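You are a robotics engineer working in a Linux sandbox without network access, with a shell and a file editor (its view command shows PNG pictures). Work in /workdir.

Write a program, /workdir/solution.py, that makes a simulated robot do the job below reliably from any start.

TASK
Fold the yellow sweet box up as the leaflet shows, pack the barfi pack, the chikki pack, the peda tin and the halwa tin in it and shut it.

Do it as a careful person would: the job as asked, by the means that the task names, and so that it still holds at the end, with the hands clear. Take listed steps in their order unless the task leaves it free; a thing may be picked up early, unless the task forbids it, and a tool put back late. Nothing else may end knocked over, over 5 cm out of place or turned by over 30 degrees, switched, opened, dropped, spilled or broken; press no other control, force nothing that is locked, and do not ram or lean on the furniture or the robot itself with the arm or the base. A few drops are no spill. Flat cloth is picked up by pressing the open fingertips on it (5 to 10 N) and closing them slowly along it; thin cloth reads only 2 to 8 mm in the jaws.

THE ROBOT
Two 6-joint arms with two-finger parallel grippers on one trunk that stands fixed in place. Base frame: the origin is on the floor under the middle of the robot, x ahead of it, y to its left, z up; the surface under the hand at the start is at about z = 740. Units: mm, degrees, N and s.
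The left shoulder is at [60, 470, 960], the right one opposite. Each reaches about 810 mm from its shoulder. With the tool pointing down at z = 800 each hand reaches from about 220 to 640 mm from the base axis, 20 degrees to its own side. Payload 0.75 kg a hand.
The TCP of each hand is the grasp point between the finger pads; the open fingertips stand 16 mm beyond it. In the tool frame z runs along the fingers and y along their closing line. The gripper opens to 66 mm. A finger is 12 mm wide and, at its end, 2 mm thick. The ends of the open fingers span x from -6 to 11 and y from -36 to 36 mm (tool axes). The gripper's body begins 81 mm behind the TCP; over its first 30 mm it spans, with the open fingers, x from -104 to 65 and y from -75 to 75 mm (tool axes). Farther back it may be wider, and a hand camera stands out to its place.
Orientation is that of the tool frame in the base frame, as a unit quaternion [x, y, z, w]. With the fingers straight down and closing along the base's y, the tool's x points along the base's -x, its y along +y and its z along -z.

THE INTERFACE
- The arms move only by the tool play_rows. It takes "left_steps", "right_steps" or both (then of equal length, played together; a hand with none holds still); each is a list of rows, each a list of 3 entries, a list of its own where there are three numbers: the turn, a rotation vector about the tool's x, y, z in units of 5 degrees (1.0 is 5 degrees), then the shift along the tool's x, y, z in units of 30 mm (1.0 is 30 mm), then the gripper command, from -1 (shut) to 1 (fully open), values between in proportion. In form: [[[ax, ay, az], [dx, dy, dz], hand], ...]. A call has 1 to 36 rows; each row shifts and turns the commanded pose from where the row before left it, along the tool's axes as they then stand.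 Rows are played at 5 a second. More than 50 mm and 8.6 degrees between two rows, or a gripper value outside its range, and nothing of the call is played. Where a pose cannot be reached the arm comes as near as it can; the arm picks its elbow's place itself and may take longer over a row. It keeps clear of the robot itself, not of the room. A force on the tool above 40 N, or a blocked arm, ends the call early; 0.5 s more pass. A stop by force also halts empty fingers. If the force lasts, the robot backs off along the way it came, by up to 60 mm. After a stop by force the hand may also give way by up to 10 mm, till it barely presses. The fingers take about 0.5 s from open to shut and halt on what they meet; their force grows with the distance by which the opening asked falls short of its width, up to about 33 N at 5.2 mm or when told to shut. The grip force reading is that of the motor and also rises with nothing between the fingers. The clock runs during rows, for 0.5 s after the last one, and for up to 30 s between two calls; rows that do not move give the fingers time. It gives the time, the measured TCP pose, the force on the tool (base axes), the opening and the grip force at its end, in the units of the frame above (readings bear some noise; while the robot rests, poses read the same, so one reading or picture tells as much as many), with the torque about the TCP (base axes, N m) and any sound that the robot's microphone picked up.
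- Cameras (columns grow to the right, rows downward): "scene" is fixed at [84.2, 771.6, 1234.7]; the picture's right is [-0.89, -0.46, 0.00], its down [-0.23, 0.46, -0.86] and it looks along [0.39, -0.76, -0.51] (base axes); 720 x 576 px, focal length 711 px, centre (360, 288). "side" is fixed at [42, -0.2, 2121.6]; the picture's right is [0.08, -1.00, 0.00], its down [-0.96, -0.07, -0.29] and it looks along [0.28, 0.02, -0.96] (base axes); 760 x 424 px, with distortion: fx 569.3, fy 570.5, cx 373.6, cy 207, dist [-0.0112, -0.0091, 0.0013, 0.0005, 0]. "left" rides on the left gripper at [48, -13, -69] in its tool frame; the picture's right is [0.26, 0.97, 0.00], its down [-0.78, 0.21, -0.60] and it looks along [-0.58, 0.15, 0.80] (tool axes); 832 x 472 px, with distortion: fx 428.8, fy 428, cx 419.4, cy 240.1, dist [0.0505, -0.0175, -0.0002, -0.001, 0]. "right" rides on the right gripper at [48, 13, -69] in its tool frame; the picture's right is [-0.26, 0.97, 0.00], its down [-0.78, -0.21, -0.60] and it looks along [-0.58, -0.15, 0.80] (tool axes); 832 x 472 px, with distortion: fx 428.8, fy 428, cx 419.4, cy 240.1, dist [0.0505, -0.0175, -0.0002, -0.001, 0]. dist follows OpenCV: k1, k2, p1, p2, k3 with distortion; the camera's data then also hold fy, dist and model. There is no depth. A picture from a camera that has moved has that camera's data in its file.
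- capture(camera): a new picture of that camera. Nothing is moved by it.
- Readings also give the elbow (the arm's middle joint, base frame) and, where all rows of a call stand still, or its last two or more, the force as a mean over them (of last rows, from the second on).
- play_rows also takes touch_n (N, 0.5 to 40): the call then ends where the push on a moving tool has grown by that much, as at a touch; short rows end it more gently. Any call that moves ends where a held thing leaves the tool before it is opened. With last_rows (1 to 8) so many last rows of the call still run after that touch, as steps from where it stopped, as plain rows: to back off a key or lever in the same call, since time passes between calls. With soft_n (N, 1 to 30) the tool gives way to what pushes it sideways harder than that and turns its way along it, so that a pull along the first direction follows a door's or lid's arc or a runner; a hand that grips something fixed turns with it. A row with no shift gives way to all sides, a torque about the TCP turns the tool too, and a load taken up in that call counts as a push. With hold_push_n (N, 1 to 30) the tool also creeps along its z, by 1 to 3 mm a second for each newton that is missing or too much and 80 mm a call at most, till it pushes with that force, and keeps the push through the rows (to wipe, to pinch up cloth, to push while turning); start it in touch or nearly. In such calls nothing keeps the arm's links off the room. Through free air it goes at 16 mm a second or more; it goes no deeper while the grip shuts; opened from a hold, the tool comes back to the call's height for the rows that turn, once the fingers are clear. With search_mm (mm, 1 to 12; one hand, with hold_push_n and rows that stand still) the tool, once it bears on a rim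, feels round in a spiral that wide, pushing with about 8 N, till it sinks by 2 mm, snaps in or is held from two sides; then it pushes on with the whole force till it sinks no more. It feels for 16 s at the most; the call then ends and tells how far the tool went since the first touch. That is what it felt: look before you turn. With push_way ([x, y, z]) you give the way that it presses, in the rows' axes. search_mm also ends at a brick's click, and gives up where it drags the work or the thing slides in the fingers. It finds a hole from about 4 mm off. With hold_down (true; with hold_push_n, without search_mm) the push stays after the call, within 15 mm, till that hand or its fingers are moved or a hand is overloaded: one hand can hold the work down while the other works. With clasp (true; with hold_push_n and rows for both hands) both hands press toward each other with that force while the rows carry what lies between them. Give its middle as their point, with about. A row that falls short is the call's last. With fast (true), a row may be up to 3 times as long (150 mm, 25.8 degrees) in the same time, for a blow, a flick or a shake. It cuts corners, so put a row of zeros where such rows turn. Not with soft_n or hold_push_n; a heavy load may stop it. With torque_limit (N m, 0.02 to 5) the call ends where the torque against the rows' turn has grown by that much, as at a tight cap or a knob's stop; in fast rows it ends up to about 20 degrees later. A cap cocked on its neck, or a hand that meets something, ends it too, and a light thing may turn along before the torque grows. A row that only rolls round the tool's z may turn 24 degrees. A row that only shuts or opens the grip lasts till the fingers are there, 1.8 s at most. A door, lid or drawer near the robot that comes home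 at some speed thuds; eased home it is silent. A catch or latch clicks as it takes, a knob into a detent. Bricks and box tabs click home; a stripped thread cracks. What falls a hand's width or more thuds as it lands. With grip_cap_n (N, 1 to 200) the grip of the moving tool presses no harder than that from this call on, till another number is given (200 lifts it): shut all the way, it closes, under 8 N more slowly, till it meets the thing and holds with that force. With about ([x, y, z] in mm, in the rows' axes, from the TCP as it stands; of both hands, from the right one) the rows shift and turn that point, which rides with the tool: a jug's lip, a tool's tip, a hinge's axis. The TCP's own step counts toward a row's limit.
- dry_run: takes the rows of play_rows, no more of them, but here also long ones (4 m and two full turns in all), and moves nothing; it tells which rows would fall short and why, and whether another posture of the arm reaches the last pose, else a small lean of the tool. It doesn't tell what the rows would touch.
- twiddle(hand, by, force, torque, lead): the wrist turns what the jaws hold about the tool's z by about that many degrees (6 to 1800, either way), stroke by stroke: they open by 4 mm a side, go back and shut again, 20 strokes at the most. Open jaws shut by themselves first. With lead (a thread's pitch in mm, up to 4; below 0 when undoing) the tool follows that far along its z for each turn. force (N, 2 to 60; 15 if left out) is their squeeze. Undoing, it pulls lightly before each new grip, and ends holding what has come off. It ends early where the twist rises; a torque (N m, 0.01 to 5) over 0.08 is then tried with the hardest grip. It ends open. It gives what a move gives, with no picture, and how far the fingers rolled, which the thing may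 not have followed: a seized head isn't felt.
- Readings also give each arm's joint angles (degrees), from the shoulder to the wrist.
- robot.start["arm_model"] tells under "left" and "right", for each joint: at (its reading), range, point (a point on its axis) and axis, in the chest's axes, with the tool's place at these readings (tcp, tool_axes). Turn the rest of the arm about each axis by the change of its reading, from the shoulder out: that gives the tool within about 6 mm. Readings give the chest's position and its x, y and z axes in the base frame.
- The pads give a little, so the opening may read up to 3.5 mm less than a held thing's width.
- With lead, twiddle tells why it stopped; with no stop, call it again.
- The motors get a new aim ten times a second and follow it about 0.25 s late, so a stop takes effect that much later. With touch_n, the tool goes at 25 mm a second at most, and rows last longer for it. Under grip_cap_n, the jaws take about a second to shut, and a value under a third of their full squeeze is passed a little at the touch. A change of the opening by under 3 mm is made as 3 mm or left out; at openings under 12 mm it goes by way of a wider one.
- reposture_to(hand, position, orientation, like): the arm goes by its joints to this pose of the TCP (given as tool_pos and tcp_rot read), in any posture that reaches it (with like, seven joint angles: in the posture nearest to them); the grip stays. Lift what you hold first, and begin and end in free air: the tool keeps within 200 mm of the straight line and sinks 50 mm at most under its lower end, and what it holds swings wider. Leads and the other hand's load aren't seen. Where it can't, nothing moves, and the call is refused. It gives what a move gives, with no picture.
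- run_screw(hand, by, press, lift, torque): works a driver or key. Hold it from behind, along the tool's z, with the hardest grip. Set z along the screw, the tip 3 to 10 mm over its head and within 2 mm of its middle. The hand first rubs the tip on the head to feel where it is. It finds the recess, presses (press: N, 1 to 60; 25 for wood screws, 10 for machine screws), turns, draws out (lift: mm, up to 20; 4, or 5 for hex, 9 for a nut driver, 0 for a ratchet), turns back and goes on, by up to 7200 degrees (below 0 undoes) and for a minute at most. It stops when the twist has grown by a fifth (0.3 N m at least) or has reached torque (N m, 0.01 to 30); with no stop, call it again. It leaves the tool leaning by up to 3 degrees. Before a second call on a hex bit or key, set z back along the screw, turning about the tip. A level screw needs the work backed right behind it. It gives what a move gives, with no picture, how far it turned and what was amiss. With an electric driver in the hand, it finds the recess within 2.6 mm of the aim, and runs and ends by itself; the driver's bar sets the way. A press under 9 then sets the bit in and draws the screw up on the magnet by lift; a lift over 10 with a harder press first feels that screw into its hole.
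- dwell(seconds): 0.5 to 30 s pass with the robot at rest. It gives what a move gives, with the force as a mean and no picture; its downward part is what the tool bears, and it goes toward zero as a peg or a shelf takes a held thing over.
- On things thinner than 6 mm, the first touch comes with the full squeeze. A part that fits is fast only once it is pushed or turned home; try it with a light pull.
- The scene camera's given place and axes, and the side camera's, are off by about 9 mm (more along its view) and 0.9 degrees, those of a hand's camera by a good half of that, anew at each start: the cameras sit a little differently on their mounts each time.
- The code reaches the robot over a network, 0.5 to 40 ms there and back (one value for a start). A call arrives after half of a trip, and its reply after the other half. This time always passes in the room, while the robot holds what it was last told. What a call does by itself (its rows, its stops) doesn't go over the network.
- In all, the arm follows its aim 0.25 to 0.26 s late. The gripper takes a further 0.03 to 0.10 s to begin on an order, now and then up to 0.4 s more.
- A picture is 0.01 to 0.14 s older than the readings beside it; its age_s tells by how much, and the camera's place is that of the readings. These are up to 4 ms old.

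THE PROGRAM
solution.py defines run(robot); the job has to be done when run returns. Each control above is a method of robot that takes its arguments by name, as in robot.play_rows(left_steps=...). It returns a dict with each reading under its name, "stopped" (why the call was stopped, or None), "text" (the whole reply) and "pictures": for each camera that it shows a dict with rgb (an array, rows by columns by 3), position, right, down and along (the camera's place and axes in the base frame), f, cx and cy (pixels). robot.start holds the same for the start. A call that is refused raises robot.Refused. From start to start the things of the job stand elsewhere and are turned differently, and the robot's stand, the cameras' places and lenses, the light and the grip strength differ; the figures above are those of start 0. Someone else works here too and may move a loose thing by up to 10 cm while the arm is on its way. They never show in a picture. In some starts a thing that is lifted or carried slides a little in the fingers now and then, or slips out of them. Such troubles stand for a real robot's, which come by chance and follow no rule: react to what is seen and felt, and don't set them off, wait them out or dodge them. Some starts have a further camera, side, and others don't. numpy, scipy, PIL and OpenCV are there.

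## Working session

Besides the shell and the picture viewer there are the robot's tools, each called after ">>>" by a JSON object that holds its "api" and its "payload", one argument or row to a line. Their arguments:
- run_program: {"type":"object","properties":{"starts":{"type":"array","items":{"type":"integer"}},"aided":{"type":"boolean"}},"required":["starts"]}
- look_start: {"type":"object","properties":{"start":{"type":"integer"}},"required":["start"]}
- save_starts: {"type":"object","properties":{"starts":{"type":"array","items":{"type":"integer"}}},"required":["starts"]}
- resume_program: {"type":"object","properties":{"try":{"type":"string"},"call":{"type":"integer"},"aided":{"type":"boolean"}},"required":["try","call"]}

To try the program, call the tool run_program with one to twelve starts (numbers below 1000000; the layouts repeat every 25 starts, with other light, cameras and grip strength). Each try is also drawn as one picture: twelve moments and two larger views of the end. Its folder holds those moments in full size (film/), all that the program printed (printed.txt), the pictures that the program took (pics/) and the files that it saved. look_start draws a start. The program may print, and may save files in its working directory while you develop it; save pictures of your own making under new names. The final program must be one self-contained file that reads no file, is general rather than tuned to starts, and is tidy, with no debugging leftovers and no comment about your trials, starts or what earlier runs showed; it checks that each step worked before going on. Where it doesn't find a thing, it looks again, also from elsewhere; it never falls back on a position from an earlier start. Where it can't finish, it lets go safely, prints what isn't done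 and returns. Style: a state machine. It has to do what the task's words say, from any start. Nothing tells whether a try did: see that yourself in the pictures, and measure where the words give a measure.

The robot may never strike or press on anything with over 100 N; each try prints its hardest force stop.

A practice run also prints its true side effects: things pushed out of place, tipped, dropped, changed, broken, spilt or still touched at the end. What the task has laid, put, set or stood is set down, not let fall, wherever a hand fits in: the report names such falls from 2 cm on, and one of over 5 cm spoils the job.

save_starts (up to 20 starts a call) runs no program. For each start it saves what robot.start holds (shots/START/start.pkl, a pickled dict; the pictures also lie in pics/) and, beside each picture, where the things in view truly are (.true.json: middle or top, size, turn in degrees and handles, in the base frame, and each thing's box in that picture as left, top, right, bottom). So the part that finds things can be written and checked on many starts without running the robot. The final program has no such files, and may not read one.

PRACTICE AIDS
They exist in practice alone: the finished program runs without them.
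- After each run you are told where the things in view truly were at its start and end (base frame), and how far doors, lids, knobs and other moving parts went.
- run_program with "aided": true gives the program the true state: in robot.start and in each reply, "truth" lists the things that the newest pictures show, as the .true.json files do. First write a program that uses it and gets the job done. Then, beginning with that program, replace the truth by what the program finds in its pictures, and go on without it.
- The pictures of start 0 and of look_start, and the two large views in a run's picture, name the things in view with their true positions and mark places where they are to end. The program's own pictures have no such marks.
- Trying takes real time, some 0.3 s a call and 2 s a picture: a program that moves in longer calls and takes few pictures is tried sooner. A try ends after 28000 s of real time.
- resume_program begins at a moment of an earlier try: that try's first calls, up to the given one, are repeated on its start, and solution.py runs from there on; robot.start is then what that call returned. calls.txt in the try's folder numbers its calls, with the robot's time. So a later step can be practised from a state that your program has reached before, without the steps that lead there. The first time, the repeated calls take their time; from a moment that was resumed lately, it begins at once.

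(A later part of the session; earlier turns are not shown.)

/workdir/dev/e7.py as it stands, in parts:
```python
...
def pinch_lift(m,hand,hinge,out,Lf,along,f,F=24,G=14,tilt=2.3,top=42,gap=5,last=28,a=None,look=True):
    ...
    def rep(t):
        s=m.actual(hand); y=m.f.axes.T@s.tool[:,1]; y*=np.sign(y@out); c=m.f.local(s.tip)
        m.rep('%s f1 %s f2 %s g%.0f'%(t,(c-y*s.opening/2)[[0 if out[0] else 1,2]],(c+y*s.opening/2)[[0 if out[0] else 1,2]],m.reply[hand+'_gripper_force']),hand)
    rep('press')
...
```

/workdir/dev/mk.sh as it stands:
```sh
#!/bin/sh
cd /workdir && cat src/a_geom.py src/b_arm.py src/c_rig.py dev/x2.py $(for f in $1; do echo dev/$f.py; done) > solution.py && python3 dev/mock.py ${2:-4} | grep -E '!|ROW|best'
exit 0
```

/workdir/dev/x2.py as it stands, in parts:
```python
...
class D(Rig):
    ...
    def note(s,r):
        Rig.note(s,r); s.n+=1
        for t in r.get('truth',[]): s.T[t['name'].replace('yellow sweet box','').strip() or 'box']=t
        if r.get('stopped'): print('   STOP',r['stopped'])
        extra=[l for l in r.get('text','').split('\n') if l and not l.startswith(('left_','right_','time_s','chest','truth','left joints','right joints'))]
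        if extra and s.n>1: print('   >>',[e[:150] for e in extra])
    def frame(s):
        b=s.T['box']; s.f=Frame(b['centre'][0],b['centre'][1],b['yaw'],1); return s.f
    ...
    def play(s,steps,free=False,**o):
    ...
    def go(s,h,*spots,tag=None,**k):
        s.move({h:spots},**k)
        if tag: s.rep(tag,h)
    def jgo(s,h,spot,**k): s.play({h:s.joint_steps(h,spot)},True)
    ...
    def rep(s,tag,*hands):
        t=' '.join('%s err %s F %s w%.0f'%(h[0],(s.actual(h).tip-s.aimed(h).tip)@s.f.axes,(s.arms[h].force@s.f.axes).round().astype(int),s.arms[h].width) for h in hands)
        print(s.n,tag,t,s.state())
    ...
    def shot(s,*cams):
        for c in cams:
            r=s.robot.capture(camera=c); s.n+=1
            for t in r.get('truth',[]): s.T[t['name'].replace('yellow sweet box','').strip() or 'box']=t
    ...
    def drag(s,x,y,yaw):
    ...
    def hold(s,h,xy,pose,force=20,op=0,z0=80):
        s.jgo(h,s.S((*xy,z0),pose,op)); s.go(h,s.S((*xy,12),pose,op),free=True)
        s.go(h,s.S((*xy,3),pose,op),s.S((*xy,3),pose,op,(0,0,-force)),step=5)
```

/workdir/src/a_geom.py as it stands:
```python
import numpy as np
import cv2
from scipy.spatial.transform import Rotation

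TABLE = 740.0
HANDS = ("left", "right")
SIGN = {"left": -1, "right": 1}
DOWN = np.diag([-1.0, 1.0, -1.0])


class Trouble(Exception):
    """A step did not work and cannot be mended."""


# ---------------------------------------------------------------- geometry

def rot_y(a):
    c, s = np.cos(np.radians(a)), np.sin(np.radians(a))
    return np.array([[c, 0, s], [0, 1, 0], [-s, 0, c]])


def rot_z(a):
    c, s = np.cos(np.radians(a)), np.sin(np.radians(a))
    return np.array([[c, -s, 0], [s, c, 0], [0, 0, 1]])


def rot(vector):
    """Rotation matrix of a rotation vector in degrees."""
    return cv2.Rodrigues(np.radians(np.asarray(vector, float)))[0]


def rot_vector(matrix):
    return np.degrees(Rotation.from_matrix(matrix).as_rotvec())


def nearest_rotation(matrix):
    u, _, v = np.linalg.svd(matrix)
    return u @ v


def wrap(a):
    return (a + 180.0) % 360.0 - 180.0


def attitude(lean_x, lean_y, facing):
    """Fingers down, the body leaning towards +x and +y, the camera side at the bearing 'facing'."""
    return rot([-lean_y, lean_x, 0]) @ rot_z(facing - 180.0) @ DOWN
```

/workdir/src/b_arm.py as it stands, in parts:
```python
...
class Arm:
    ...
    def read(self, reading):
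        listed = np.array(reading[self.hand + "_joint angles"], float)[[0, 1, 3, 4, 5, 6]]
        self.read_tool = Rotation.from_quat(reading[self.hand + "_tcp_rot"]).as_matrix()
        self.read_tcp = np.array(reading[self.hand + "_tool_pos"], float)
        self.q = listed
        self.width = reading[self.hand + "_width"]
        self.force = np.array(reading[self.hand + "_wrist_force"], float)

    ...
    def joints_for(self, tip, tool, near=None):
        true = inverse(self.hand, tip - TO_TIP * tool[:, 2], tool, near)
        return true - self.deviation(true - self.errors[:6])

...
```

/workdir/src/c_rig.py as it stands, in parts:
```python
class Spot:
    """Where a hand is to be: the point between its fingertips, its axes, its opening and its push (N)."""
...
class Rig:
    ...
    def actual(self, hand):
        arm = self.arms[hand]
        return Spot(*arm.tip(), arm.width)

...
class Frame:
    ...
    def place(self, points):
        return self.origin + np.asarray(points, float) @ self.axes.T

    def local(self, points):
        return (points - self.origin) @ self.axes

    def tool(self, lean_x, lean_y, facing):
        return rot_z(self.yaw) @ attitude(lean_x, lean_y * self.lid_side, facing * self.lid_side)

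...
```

```bash
cd /workdir && grep -v '>>' runs/020_start4/printed.txt | cut -c1-200 | head -26
```

```text
   STOP stopped in row 6 (left hand): the force on the tool passed its limit at 40 N (the readings are from after the stop); the commanded pose is now the measured one
10 press f1 [73.1  1.6] f2 [138.8  -0.8] g0 r err [ 1.4  0.6 -0.3] F [ 9  6 31] w66 box [0 0 1] y6 t0 
11 grip f1 [73.4  1.5] f2 [131.9  -0.6] g12 r err [ 0.6  0.5 -0.4] F [12  8 25] w59 box [ 0 -1  1] y6 t0 
  !call 12 hands 92 table 31 margin -2
12 top f1 [73.7  3.2] f2 [104.  29.] g0 r err [-4.3 -2.  -5.4] F [ 5  4 16] w40 box [-4 -3  1] y4 t0 rs=10
13 open f1 [71.2  3.7] f2 [119.6  46. ] g0 r err [-0.8 -3.7  0.7] F [ 0 -2  9] w64 box [-6 -3  1] y4 t0 rs=10
  !call 14 hands 91 table 40 margin -1
14 back f1 [70.2  1.3] f2 [136.    0.3] g0 r err [-1.5 -4.9 -1.2] F [ 0 -1 33] w66 box [-7 -3  1] y4 t0 rs=10
   STOP stopped in row 2 (right hand): the force on the tool passed its limit at 43 N (the readings are from after the stop); the commanded pose is now the measured one
15 close f1 [69.6  2.3] f2 [129.3   0.6] g0 r err [0. 0. 0.] F [-6 -3  0] w60 box [-7 -3  1] y4 t0 rs=10
16 close f1 [74.7  3. ] f2 [121.3   7.1] g20 r err [ 7.4 -7.4  1.7] F [14  9 18] w47 box [-10  -5   1] y3 t0 rs=17
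17 close f1 [70.   2.3] f2 [115.7  12.3] g20 r err [ 7.6 -9.6  2.4] F [14  9 20] w47 box [-14  -7   1] y3 t0 rs=25
18 close f1 [71.8  7.7] f2 [108.5  21.9] g17 r err [11.4 -9.3 10.2] F [ 4  0 12] w39 box [-17  -7   1] y3 t0 rs=36
19 close f1 [70.9  9.1] f2 [104.2  28. ] g18 r err [13.7 -8.6 15.4] F [ 7  3 17] w38 box [-17  -7   1] y3 t0 rs=44
20 shut f1 [74.2 14. ] f2 [102.4  29.9] g25 r err [14.5 -8.1 18.7] F [ 5  3 17] w32 box [-18  -8   1] y3 t0 rs=47
21 rest f1 [76.8  8.4] f2 [116.9  12.6] g0 r err [ 5.3 -0.8  5.7] F [-6 -4  3] w40 box [-13  -4   2] y5 t1 rs=12
22 off f1 [71.7 74.3] f2 [112.   74.5] g0 r err [ 0.2 -1.   1.3] F [-1  1 -4] w40 box [-14  -4   2] y5 t0 rs=17
26 press f1 [-70.8   3.1] f2 [-136.1   -1. ] g0 r err [ 1.1 -1.9  0.3] F [-6 -8 35] w66 box [1 1 1] y5 t0 rs=17
27 grip f1 [-70.7   2.9] f2 [-131.1   -0.8] g12 r err [ 1.2 -1.9  0.3] F [-7 -9 33] w60 box [1 1 1] y5 t0 rs=17
28 top f1 [-78.6   3.3] f2 [-115.2   34. ] g12 r err [-3.8 -5.2 -2.7] F [-9 -7 33] w48 box [1 1 1] y5 t0 ls=45 rs=17
29 open f1 [-75.8   2.8] f2 [-123.1   44.6] g0 r err [-3.4 -2.7 -0.4] F [-1 -1 16] w63 box [2 2 1] y5 t0 ls=18 rs=17
   STOP stopped in row 12 (right hand): the force on the tool passed its limit at 46 N (the readings are from after the stop); the commanded pose is now the measured one
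30 back f1 [-75.4   3.9] f2 [-141.4    3.6] g0 r err [0. 0. 0.] F [-2 -1  2] w66 box [5 5 1] y5 t0 ls=18 rs=17
31 close f1 [-78.5   3.2] f2 [-125.3    2.9] g5 r err [-6.2 -2.2  1. ] F [-8 -8 33] w47 box [3 4 1] y4 t0 ls=18 rs=17
   STOP stopped in row 3 (right hand): the force on the tool passed its limit at 40 N (the readings are from after the stop); the commanded pose is now the measured one
32 close f1 [-80.4   5. ] f2 [-123.     7.8] g10 r err [0. 0. 0.] F [-2 -2  5] w43 box [4 5 1] y4 t0 ls=25 rs=17
```

```bash
cd /workdir && cat > dev/p1.py <<'EOF'
UP=np.array([0,0,1.])
def lean_tool(m,out,lean,along,f):
    axis=m.f.axes@np.cross(UP,out)*m.f.lid_side
    return rot(axis*lean)@m.f.tool(*along,f)
class Hinge:
    def __init__(s,m,hand,point,out,L,along,f):
        s.m,s.h,s.p,s.out,s.L,s.along,s.f=m,hand,np.array(point,float),np.array(out,float),L,along,f
    def dirs(s,a):
        c,n=np.cos(np.radians(a)),np.sin(np.radians(a)); return c*s.out+n*UP,-n*s.out+c*UP
    def fingers(s,t):
        m=s.m; sp=m.actual(s.h); y=m.f.axes.T@sp.tool[:,1]; y*=np.sign(y@s.out); c=m.f.local(sp.tip)-s.p
        g=lambda v:np.array([v@s.out,v[2]])
        m.rep('%s f1 %s f2 %s g%.0f'%(t,g(c-y*sp.opening/2),g(c+y*sp.opening/2),m.reply[s.h+'_gripper_force']),s.h)
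    def lift(s,F=18,G=12,tilt=3.0,top=40,gap=5,a=10):
        m,hand=s.m,s.h; w0=a+s.L+gap
        def S(phi,w,op,dz=0,F=0):
            return Spot(m.f.place(s.p-a*s.out+(3+dz)*UP+w/2*s.dirs(phi)[0]),lean_tool(m,s.out,-phi,s.along,s.f),op,(0,0,-F))
        m.jgo(hand,S(-tilt,w0,w0,75)); m.go(hand,S(-tilt,w0,w0,10),free=True); m.shot('scene')
        m.go(hand,S(-tilt,w0,w0,-1),S(-tilt,w0,w0,-1,F),step=5); s.fingers('press')
        w=a+s.L
        m.go(hand,S(-tilt,w,w-18,-1,F),S(-tilt,w,w-18,-1,F),grip_cap_n=G); s.fingers('grip')
        W=lambda phi:a*np.cos(np.radians(phi))+np.sqrt(s.L**2-(a*np.sin(np.radians(phi)))**2)
        arm=m.arms[hand]; st=[]; q=arm.aim
        for phi in np.arange(3,top+1,7.4):
            sp=S(phi,W(phi),w-18,-1,F); q=arm.joints_for(sp.tip,sp.tool,q); st.append((q,sp.opening,sp.push))
        m.play({hand:st}); s.fingers('top')
        m.go(hand,S(top,66,66,-1,5),S(top,66,66,6),S(top/2,66,66,10),S(-8,66,66,12),grip_cap_n=200); s.fingers('back')
    def A(s,a,r,lean,op=66,N=0,T=0,inner=False,down=0):
        m=s.m; u,n=s.dirs(a); tool=lean_tool(m,s.out,lean,s.along,s.f)
        p=m.f.place(s.p+1.5*UP+r*u+(1.5 if inner else -1.5)*n)+down*tool[:,2]
        y=tool[:,1]*np.sign(tool[:,1]@m.f.axes@s.out)
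        return Spot(p+(1 if inner else -1)*op/2*y,tool,op,m.f.axes@(-N*u+T*n))
    def raise_(s,rest,to,N=6):
        m,h,A,L=s.m,s.h,s.A,s.L; d=L*np.sin(np.radians(rest))-2
        m.go(h,A(rest,L+6,10,down=d-1),step=8)
        m.go(h,A(rest,L,10,N=N,down=d),A(rest+10,L,10,N=N,T=2,down=d),step=6); s.fingers('under')
        m.go(h,A(40,L,10,N=N,T=4,down=d+2),A(55,L,8,N=N/2,T=4,down=d+4),A(70,L-14,5,50,T=5),A(to,L-14,0,40,T=5),step=8); s.fingers(str(to))
EOF
cat > dev/e8.py <<'EOF'
def run(robot):
    m=D(robot)
    m.drag(385,-70,-2)
    m.hold(L,(0,45),(-5,30,270),18)
    far=Hinge(m,R,(81.6,-15,0),(1,0,0),51,(0,-22),270)
    far.lift(); far.raise_(m.T.get('right side',{'now':15})['now'],80)
    A=far.A
    m.go(R,A(35,44,5,50)); far.fingers(' rest')
    for a in (100,115,130,145):
        m.go(R,A(a-40,38,0,40,T=2),A(a-20,38,0,40,T=5),A(a,38,0,40,T=5),step=8); far.fingers(str(a))
        m.go(R,A(a-25,40,0,40),A(a-55,42,0,50),step=12); far.fingers(' rest')
    for a in (80,60):
        m.go(R,A(a,32,0,50,T=-5,inner=True)); far.fingers('back %d'%a)
        m.go(R,A(a+45,35,0,50,inner=True)); far.fingers(' rest')
    m.go(R,A(90,38,0,50,T=5),A(115,38,0,50,T=5)); far.fingers('115'); m.go(R,A(60,42,0,50)); far.fingers(' rest')
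EOF
sed -i "s/if extra and s.n>1: print/extra=[e for e in extra if not e.startswith('stop')]\n        if extra and s.n>1: print/" dev/x2.py
dev/mk.sh "p1 e8"
```

```text
  !call 14 hands -12 table 31 margin -7
  !call 15 hands -11 table 32 margin -5
```

```bash
cd /workdir && python3 - <<'EOF'
s=open('dev/e8.py').read()
s=s.replace("    m.hold(L,(0,45),(-5,30,270),18)\n","    m.jgo(L,m.S((0,130,100),(-5,30,270)))\n").replace("far.lift(); ","far.lift(); m.frame(); m.hold(L,(0,45),(-5,30,270),18); ")
open('dev/e8.py','w').write(s)
EOF
dev/mk.sh "p1 e8"
```

```text
  !call 12 hands 83 table 31 margin -7
  !call 13 hands 82 table 32 margin -5
  !call 17 hands 48 table 38 margin -11
  !call 18 hands 43 table 38 margin -11
  !call 19 hands 33 table 38 margin -0
```

>>> {"api": "run_program", "payload": {
  "starts": [4],
  "aided": true
}}

```text
start 4: the program ran to its end; ended at 67 s after 34 calls; force stops 0; side effects: sweet box is still touched; picture: runs/021_start4/film.png
truly, at the start (base frame, mm): yellow sweet box middle [381.0, -28.0, 741.0], turned 13.0 degrees; barfi pack middle [377.0, -422.0, 751.0], turned -134.0 degrees; yellow sweet box inside top [381.0, -26.0, 743.0], turned 13.0 degrees; chikki pack middle [495.0, -452.0, 750.0], turned -146.0 degrees; peda tin middle [536.0, 279.0, 751.0], turned -115.0 degrees; halwa tin middle [580.0, 379.0, 751.0], turned -88.0 degrees; yellow sweet box lid middle [338.0, 157.0, 741.0], turned to -0.0 degrees (shut 90.0, open 0.0); yellow sweet box back wall middle [359.0, 67.0, 741.0], turned to -0.0 degrees (shut 90.0, open 0.0); yellow sweet box left lid wing middle [243.0, 137.0, 741.0], turned to 0.0 degrees (shut 90.0, open 0.0); yellow sweet box left front ear middle [300.0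, -147.0, 741.0], turned to -0.0 degrees (shut 90.0, open 0.0); yellow sweet box left back ear middle [255.0, 42.0, 741.0], turned to 0.0 degrees (shut 90.0, open 0.0); yellow sweet box lid flap middle [318.0, 242.0, 741.0], turned to 0.0 degrees (shut 90.0, open 0.0); yellow sweet box front wall middle [404.0, -122.0, 741.0], turned to -0.0 degrees (shut 90.0, open 0.0); yellow sweet box right lid wing middle [431.0, 182.0, 741.0], turned to 0.0 degrees (shut 90.0, open 0.0); yellow sweet box wall top middle [410.0, -150.0, 741.0], turned to -0.0 degrees (shut 90.0, open 0.0); yellow sweet box inner wall middle [417.0, -178.0, 741.0], turned to -0.0 degrees (shut 90.0, open 0.0)
truly, at the end (base frame, mm): yellow sweet box middle [387.0, -74.0, 741.0], turned -1.0 degrees; barfi pack middle [377.0, -422.0, 751.0], turned -134.0 degrees; yellow sweet box inside top [387.0, -72.0, 743.0], turned -1.0 degrees; chikki pack middle [495.0, -452.0, 750.0], turned -146.0 degrees; peda tin middle [536.0, 279.0, 751.0], turned -115.0 degrees; halwa tin middle [580.0, 379.0, 751.0], turned -88.0 degrees; yellow sweet box right side middle [478.0, -76.0, 765.0], turned to 67.8 degrees (shut 90.0, open 0.0); yellow sweet box back wall middle [389.0, 24.0, 742.0], turned to 0.4 degrees (shut 90.0, open 0.0); yellow sweet box right front ear middle [476.0, -173.0, 765.0], turned to -0.5 degrees (shut 90.0, open 0.0); yellow sweet box right back ear middle [481.0, 21.0, 765.0], turned to -0.6 degrees (shut 90.0, open 0.0); yellow sweet box left back ear middle [282.0, 26.0, 742.0], turned to 0.3 degrees (shut 90.0, open 0.0); yellow sweet box left side middle [280.0, -71.0, 742.0], turned to 0.1 degrees (shut 90.0, open 0.0); yellow sweet box front wall middle [384.0, -171.0, 742.0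], turned to -0.0 degrees (shut 90.0, open 0.0); yellow sweet box lid middle [391.0, 115.0, 742.0], turned to -0.5 degrees (shut 90.0, open 0.0); yellow sweet box wall top middle [384.0, -200.0, 742.0], turned to 0.0 degrees (shut 90.0, open 0.0); yellow sweet box left lid wing middle [295.0, 121.0, 742.0], turned to 1.3 degrees (shut 90.0, open 0.0)
truly, parts that move: yellow sweet box lid turns from 90 (shut) to 0 (open) degrees: -0 at the start, -0.5 to 0.1 on the way, -0.5 at the end; yellow sweet box back wall turns from 90 (shut) to 0 (open) degrees: -0 at the start, -0.1 to 0.4 on the way, 0.4 at the end; yellow sweet box left lid wing turns from 90 (shut) to 0 (open) degrees: 0 at the start, 0 to 1.4 on the way, 1.3 at the end; yellow sweet box left front ear turns from 90 (shut) to 0 (open) degrees: -0 at the start, -0 to 0.1 on the way, 0.1 at the end; yellow sweet box left back ear turns from 90 (shut) to 0 (open) degrees: 0 at the start, 0 to 0.3 on the way, 0.3 at the end; yellow sweet box lid flap turns from 90 (shut) to 0 (open) degrees: 0 at the start, 0 to 0 on the way, 0 at the end; yellow sweet box front wall turns from 90 (shut) to 0 (open) degrees: -0 at the start, -0 to 0.1 on the way, -0 at the end; yellow sweet box right lid wing turns from 90 (shut) to 0 (open) degrees: 0 at the start, 0 to 0.5 on the way, 0.4 at the end
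] F [-2  0 24] w66 box [0 0 1] y2 t0 
11 grip f1 [-6.5  2.5] f2 [52.5  0.1] g10 r err [ 2.5 -2.   0.9] F [10  7 15] w59 box [2 0 1] y2 t0 
  !call 12 hands 83 table 31 margin -31
   >> ["right hand out of reach, approached as far as the arm can: row 6 (row 6: the arm can't take that pose from this posture; short by 3.0 mm and 7.0 degre"]
12 top f1 [-7.2  3.5] f2 [27.7 25.6] g0 r err [-2.  -3.  -6.2] F [ 2  4 11] w41 box [ 0 -1  1] y1 t0 rs=3
  !call 13 hands 81 table 32 margin -30
13 back f1 [-6.1 16.5] f2 [57.3  0.2] g0 r err [ 2.9  2.  -2.1] F [-14  -9   7] w66 box [-2 -2  1] y1 t0 rs=3
18 under f1 [-13.   20.5] f2 [50.  1.] g0 r err [ 1.1  2.2 -5.9] F [13  6 -5] w66 box [0 0 1] y1 t0 rs=3
19 80 f1 [-20.6  43.3] f2 [20.4 38.4] g2 r err [12.  -4.4  3.1] F [14  6 -2] w41 box [-5 -2  1] y-1 t0 rs=61
20  rest f1 [-8.  29.4] f2 [40.9 19.2] g0 r err [ 4.4  0.9 -3.4] F [-11  -7   1] w50 box [-5 -2  1] y-1 t0 rs=28
21 100 f1 [-38.2  41.2] f2 [ 2.1 36.2] g2 r err [ 7.1 -1.9 -0.5] F [12  5 -2] w41 box [-5 -2  1] y-1 t0 rs=82
22  rest f1 [-15.3  29.8] f2 [34.7 24. ] g0 r err [ 3.9  2.1 -3.3] F [-10  -6   2] w50 box [-5 -2  1] y-1 t0 rs=39
23 115 f1 [-49.1  39.2] f2 [-8.8 34.1] g2 r err [ 5.8 -1.5  0.1] F [12  7 -1] w41 box [-5 -2  1] y-1 t0 rs=98
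24  rest f1 [-21.3  36.8] f2 [28.2 31. ] g0 r err [ 6.1  0.3 -3.2] F [-10  -6   2] w50 box [-5 -2  1] y-1 t0 rs=50
25 130 f1 [-58.1  35.5] f2 [-17.4  30.7] g1 r err [ 5.5 -1.9  1.5] F [11  6  0] w41 box [-5 -2  1] y-1 t0 rs=115
26  rest f1 [-32.7  42.2] f2 [17.3 36.3] g1 r err [ 5.   0.2 -2.5] F [-9 -5  1] w50 box [-5 -2  1] y-1 t0 rs=64
27 145 f1 [-67.3  30.3] f2 [-27.3  25.6] g1 r err [ 3.  -0.8  3.4] F [10  7  0] w40 box [-5 -2  1] y-1 t0 rs=134
28  rest f1 [-42.1  46.6] f2 [ 8.  40.8] g0 r err [ 6.4 -0.4  0.2] F [-6 -3  1] w50 box [-5 -2  1] y-1 t0 rs=76
29 back 80 f1 [15.6 29.6] f2 [65.9 24.4] g1 r err [11.7 -2.9 -6.3] F [-12  -7   2] w51 box [-5 -2  1] y-1 t0 rs=51
30  rest f1 [-17.6  26. ] f2 [32.5 20.1] g0 r err [ 3.7  1.5 -6.3] F [10  7 -3] w50 box [-5 -2  1] y-1 t0 rs=52
31 back 60 f1 [20.8 22.1] f2 [71.1 16.6] g0 r err [  6.3  -2.9 -10.6] F [-6 -4  3] w51 box [-5 -2  1] y-1 t0 rs=36
32  rest f1 [-5.7 29. ] f2 [44.3 22.9] g0 r err [ 4.8 -0.3 -9. ] F [13  7 -5] w50 box [-5 -2  1] y-1 t0 rs=52
33 115 f1 [-65.3  38.3] f2 [-14.8  31.6] g1 r err [-0.4 -0.8 -1.6] F [10  7 -3] w51 box [-5 -2  1] y-1 t0 rs=110
34  rest f1 [-23.2  38.5] f2 [26.9 32.9] g0 r err [ 4.5 -0.3 -1.5] F [-9 -6  1] w50 box [-5 -2  1] y-1 t0 rs=68
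```

```bash
cd /workdir; ls; ls src dev; cat src/a_geom.py src/b_arm.py src/c_rig.py
```

```text
dev
pics
runs
shots
solution.py
src
start0
v
dev:
base0.py
cam0.py
e1.py
e2.py
e3.py
e4.py
e5.py
e6.py
e7.py
e8.py
fit0.py
jfit.py
k0.py
kin.py
mk.sh
mock.py
mont.py
p1.py
truth.py
x2.py
x_motion.py

src:
a_geom.py
b_arm.py
c_rig.py
import numpy as np
import cv2
from scipy.spatial.transform import Rotation

TABLE = 740.0
HANDS = ("left", "right")
SIGN = {"left": -1, "right": 1}
DOWN = np.diag([-1.0, 1.0, -1.0])


class Trouble(Exception):
    """A step did not work and cannot be mended."""


# ---------------------------------------------------------------- geometry

def rot_y(a):
    c, s = np.cos(np.radians(a)), np.sin(np.radians(a))
    return np.array([[c, 0, s], [0, 1, 0], [-s, 0, c]])


def rot_z(a):
    c, s = np.cos(np.radians(a)), np.sin(np.radians(a))
    return np.array([[c, -s, 0], [s, c, 0], [0, 0, 1]])


def rot(vector):
    """Rotation matrix of a rotation vector in degrees."""
    return cv2.Rodrigues(np.radians(np.asarray(vector, float)))[0]


def rot_vector(matrix):
    return np.degrees(Rotation.from_matrix(matrix).as_rotvec())


def nearest_rotation(matrix):
    u, _, v = np.linalg.svd(matrix)
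    return u @ v


def wrap(a):
    return (a + 180.0) % 360.0 - 180.0


def attitude(lean_x, lean_y, facing):
    """Fingers down, the body leaning towards +x and +y, the camera side at the bearing 'facing'."""
    return rot([-lean_y, lean_x, 0]) @ rot_z(facing - 180.0) @ DOWN


# ---------------------------------------------------------------- arms

UPPER, FORE, TO_TCP, TO_TIP = 305.94, 300.0, 199.7, 215.7
JOINT_LOW = np.array([-175, -104, 2, -175, -105, -175.0])
JOINT_HIGH = np.array([175, 70, 178, 175, 126, 175.0])
STIFFNESS = np.array([130.0, 250.0, 230.0, 35.0, 80.0, 15.0])       # N m per radian

# The hand as boxes (low and high corner) in tool axes, from the point between the fingertips.
HAND_BOXES = np.array([[(-30, -75, -122), (24, 75, -92)],           # rail
                       [(20, -28, -102), (66, 28, -74)],            # camera
                       [(-104, -28, -156), (-30, 28, -104)],        # housing
                       [(-33, -33, -245), (33, 33, -122)]], float)  # motor and wrist
# A finger's sections: distance from its end, half width, inner and outer face.
FINGER = np.array([(0, 6, 0, 2), (20, 12, 2, 11), (40, 18, 3.5, 21), (55, 25, 5, 26), (70, 30, 6, 29), (92, 24, 8, 29)], float)


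def finger_points(opening, side, sections=FINGER):
    return np.array([(x * half, side * (opening / 2 + y), -back) for back, half, inner, outer in sections
                     for x in (-1, 1) for y in (inner, outer)])


def hand_points(opening):
    """Points spread over the hand's outside, in tool axes."""
    points = [finger_points(opening, -1), finger_points(opening, 1)]
    for low, high in HAND_BOXES:
        grid = [np.linspace(a, b, int((b - a) / 30) + 2) for a, b in zip(low, high)]
        points.append(np.stack(np.meshgrid(*grid), -1).reshape(-1, 3))
    return np.vstack(points)


def distance_to_hand(points, tip, tool, opening):
    """Distance of each point from a hand at that pose; 0 or less inside it."""
    p = (points - tip) @ tool
    middle, half = HAND_BOXES.mean(1), (HAND_BOXES[:, 1] - HAND_BOXES[:, 0]) / 2
    gaps = np.abs(p[:, None] - middle) - half
    body = (np.linalg.norm(np.maximum(gaps, 0), axis=2) + np.minimum(gaps.max(2), 0)).min(1)
    back, across = -p[:, 2], np.abs(p[:, 1]) - opening / 2
    width, inner, outer = (np.interp(back, FINGER[:, 0], FINGER[:, k]) for k in (1, 2, 3))
    gaps = np.c_[np.abs(p[:, 0]) - width, np.maximum(inner - across, across - outer), np.maximum(-back, back - 92)]
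    return np.minimum(body, np.linalg.norm(np.maximum(gaps, 0), axis=1) + np.minimum(gaps.max(1), 0))


def shoulder(hand):
    return np.array([60.0, -470.0 * SIGN[hand], 960.0])


def forward(hand, q):
    """Wrist point, tool axes, elbow point and joint axes at the joint angles q."""
    s = SIGN[hand]
    waist = rot_z(s * q[0])
    elbow = shoulder(hand) + waist @ rot_y(q[1]) @ [60.0, 0, 300.0]
    fore = waist @ rot_y(q[1] + q[2])
    rolled = fore @ rot_z(s * q[3])
    tool = rolled @ rot_y(q[4]) @ rot_z(s * q[5])
    axes = np.array([[0, 0, s], waist[:, 1], waist[:, 1], s * fore[:, 2], rolled[:, 1], s * tool[:, 2]])
    return elbow + FORE * fore[:, 2], tool, elbow, axes


def inverse(hand, wrist, tool, near=None):
    """Joint angles for a wrist point and tool axes; a point too far off is pulled into reach."""
    s = SIGN[hand]
    d = wrist - shoulder(hand)
    length = np.linalg.norm(d)
    bearing, slope = np.degrees(np.arctan2(d[1], d[0])), np.degrees(np.arccos(d[2] / length))
    length = np.clip(length, 60.0, UPPER + FORE - 0.5)
    upper = slope - np.degrees(np.arccos((UPPER ** 2 + length ** 2 - FORE ** 2) / (2 * UPPER * length)))
    fore = slope + np.degrees(np.arccos((FORE ** 2 + length ** 2 - UPPER ** 2) / (2 * FORE * length)))
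    w = (rot_z(bearing) @ rot_y(fore)).T @ tool
    q = np.array([s * bearing, upper - 11.31, fore - upper + 11.31,
                  s * np.degrees(np.arctan2(w[1, 2], w[0, 2])),
                  np.degrees(np.arccos(np.clip(w[2, 2], -1, 1))),
                  s * np.degrees(np.arctan2(w[2, 1], -w[2, 0]))])
    if near is not None:
        other = np.r_[q[:3], wrap(q[3] + 180), -q[4], wrap(q[5] + 180)]
        if np.abs(other - near).sum() < np.abs(q - near).sum():
            return other
    return q


def gravity_torque(hand, q):
    wrist, tool, elbow, axes = forward(hand, q)
    top = shoulder(hand)
    moments = [0.8 * (elbow - top) / 2 + 0.7 * ((elbow + wrist) / 2 - top) + wrist + 90 * tool[:, 2] - top,
               0.7 * (wrist - elbow) / 2 + wrist + 90 * tool[:, 2] - elbow, 90 * tool[:, 2], 90 * tool[:, 2]]
    return np.array([0.0] + [9.81e-3 * (m[0] * a[1] - m[1] * a[0]) for m, a in zip(moments, axes[1:5])] + [0.0])


class Arm:
    """One arm: what it reads, where it truly is, and the rows that bring its fingertips to a pose."""

    def __init__(self, hand, reading):
        self.hand = hand
        self.errors = np.zeros(16)      # joint offsets (6), camera shift (3) and turn (3), sag (4)
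        self.lead_up = np.array([0.05, 0.25, 0.35, 0.1, 0.15, 0.25])
        self.lead_down = np.array([-0.08, -1.15, -0.25, -0.15, -0.25, -0.2])
        self.going_up = np.zeros(6, bool)
        self.push = np.zeros(3)
        self.opening = reading[hand + "_width"]
        self.read(reading)
        self.adopt()

    def read(self, reading):
        listed = np.array(reading[self.hand + "_joint angles"], float)[[0, 1, 3, 4, 5, 6]]
        self.read_tool = Rotation.from_quat(reading[self.hand + "_tcp_rot"]).as_matrix()
        self.read_tcp = np.array(reading[self.hand + "_tool_pos"], float)
        self.q = listed
        self.width = reading[self.hand + "_width"]
        self.force = np.array(reading[self.hand + "_wrist_force"], float)

    def adopt(self):
        """Take the pose as it is read for the commanded one, as the robot does after a stop."""
        self.commanded = (self.read_tcp, self.read_tool)
        self.aim = self.q.copy()

    def deviation(self, q, errors=None):
        errors = self.errors if errors is None else errors
        return errors[:6] + np.r_[0, errors[12:16], 0] * gravity_torque(self.hand, q)

    def tip(self, q=None):
        """True place of the point between the fingertips, and the true tool axes."""
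        q = self.q if q is None else q
        wrist, tool, _, _ = forward(self.hand, q + self.deviation(q))
        return wrist + TO_TIP * tool[:, 2], tool

    def joints_for(self, tip, tool, near=None):
        true = inverse(self.hand, tip - TO_TIP * tool[:, 2], tool, near)
        return true - self.deviation(true - self.errors[:6])

    def strain(self, q, force):
        """How far the soft joints must be commanded past q for the fingertips to push with that force."""
        wrist, tool, elbow, axes = forward(self.hand, q)
        levers = wrist + TO_TIP * tool[:, 2] - np.array([shoulder(self.hand)] * 2 + [elbow] + [wrist] * 3)
        return np.degrees(np.cross(axes, levers) @ force / 1000 / STIFFNESS)

    def row(self, q, opening, push):
        """The row that takes the joints on to q, leading each by what its friction holds it back."""
        strain = self.strain(q, push)
        change = np.where(np.abs(q - self.aim) > 0.03, q - self.aim, strain - self.strain(q, self.push))
        self.going_up = np.where(np.abs(change) > 0.03, change > 0, self.going_up)
        lead = np.where(self.going_up, self.lead_up, self.lead_down) + strain
        self.push = push
        wrist, tool, _, _ = forward(self.hand, q + lead)
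        tcp = wrist + TO_TCP * tool[:, 2]
        old_tcp, old_tool = self.commanded
        self.commanded, self.aim, self.opening = (tcp, tool), q, opening
        return [(rot_vector(old_tool.T @ tool) / 5).tolist(), (old_tool.T @ (tcp - old_tcp) / 30).tolist(),
                float(np.clip(opening / 33.0 - 1, -1, 1))]

    def learn(self, gain):
        """After a move through free air, correct the leads by what the joints have missed."""
        miss = np.clip(self.aim - self.q, -1.5, 1.5) * gain
        self.lead_up = self.lead_up + miss * np.where(self.going_up, 1.0, 0.6)
        self.lead_down = self.lead_down + miss * np.where(self.going_up, 0.6, 1.0)



class Spot:
    """Where a hand is to be: the point between its fingertips, its axes, its opening and its push (N)."""

    def __init__(self, tip, tool, opening, push=(0.0, 0.0, 0.0)):
        self.tip, self.tool, self.opening = np.asarray(tip, float), tool, float(opening)
        self.push = np.asarray(push, float)

    def but(self, shift=(0, 0, 0), opening=None, push=None):
        return Spot(self.tip + shift, self.tool, self.opening if opening is None else opening,
                    self.push if push is None else push)

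    def towards(self, other, part):
        turn = rot_vector(self.tool.T @ other.tool)
        return Spot(self.tip + (other.tip - self.tip) * part, self.tool @ rot(turn * part),
                    self.opening + (other.opening - self.opening) * part, self.push + (other.push - self.push) * part)

    def rows_to(self, other, step):
        turn = np.linalg.norm(rot_vector(self.tool.T @ other.tool))
        return int(max(np.linalg.norm(other.tip - self.tip) / step, turn / 5, np.linalg.norm(other.push - self.push) / 8,
                       abs(other.opening - self.opening) / 25)) + 1

    def points(self):
        return self.tip + hand_points(self.opening) @ self.tool.T

    def distance(self, points):
        return distance_to_hand(points, self.tip, self.tool, self.opening).min()


class Rig:
    """Both arms: moves them through spots and keeps their readings."""

    def __init__(self, robot):
        self.robot = robot
        self.reply = robot.start
        self.arms = {hand: Arm(hand, robot.start) for hand in HANDS}

    def aimed(self, hand):
        arm = self.arms[hand]
        return Spot(*arm.tip(arm.aim), arm.opening, arm.push)

    def actual(self, hand):
        arm = self.arms[hand]
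        return Spot(*arm.tip(), arm.width)

    def line_steps(self, paths, step):
        """Joint angles, opening and push, row by row, for hands that pass through their spots in time together."""
        spots = {hand: [self.aimed(hand)] + list(path) for hand, path in paths.items()}
        steps = {hand: [] for hand in paths}
        for k in range(max(len(path) for path in paths.values())):
            legs = {hand: (path[min(k, len(path) - 1)], path[min(k + 1, len(path) - 1)]) for hand, path in spots.items()}
            count = max(start.rows_to(end, step) for start, end in legs.values())
            for hand, (start, end) in legs.items():
                arm = self.arms[hand]
                for i in range(1, count + 1):
                    spot = start.towards(end, i / count)
                    q = arm.joints_for(spot.tip, spot.tool, steps[hand][-1][0] if steps[hand] else arm.aim)
                    steps[hand].append((q, spot.opening, spot.push))
        return steps

    def joint_steps(self, hand, spot):
        arm = self.arms[hand]
        change = arm.joints_for(spot.tip, spot.tool) - arm.aim
        count = int(max(np.linalg.norm(spot.tip - self.aimed(hand).tip) / 30, np.abs(change[3:]).sum() / 7,
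                        np.abs(change[:3]).sum() / 4)) + 1
        return [(arm.aim + change * i / count, spot.opening, spot.push) for i in range(1, count + 1)]

    def play(self, steps, free=False, **options):
        """Play the steps; False if the robot stopped them."""
        count = max(len(path) for path in steps.values()) + 1
        for first in range(0, count, 36):
            rows = {hand + "_steps": [self.arms[hand].row(*path[min(i, len(path) - 1)])
                                      for i in range(first, min(count, first + 36))] for hand, path in steps.items()}
            self.note(self.robot.play_rows(**rows, **options))
            if self.reply["stopped"]:
                for hand in steps:
                    self.arms[hand].adopt()
                return False
        if free:
            for hand in steps:
                self.arms[hand].learn(0.5)
        return True

    def move(self, paths, step=20.0, free=False, **options):
        return self.play(self.line_steps(paths, step), free, **options)

    def note(self, reply):
        self.reply = reply
        for arm in self.arms.values():
            arm.read(reply)


class Frame:
    """The box's frame on the table: x across it away from the robot, y towards the lid, z up."""

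    def __init__(self, x, y, yaw, lid_side):
        self.origin = np.array([x, y, TABLE])
        self.yaw, self.lid_side = yaw, lid_side
        self.axes = rot_z(yaw) @ np.diag([1.0, lid_side, 1.0])

    def place(self, points):
        return self.origin + np.asarray(points, float) @ self.axes.T

    def local(self, points):
        return (points - self.origin) @ self.axes

    def tool(self, lean_x, lean_y, facing):
        return rot_z(self.yaw) @ attitude(lean_x, lean_y * self.lid_side, facing * self.lid_side)

    def spot(self, point, pose, opening=0.0, push=(0, 0, 0), finger=None):
        """The hand with its fingertips' middle at the point, or the fingertip that lies towards 'finger'."""
        tool = self.tool(*pose)
        tip = self.place(point)
        if finger is not None:
            tip = tip - np.sign(tool[:, 1] @ self.axes @ finger) * opening / 2 * tool[:, 1]
        return Spot(tip, tool, opening, self.axes @ push)
```

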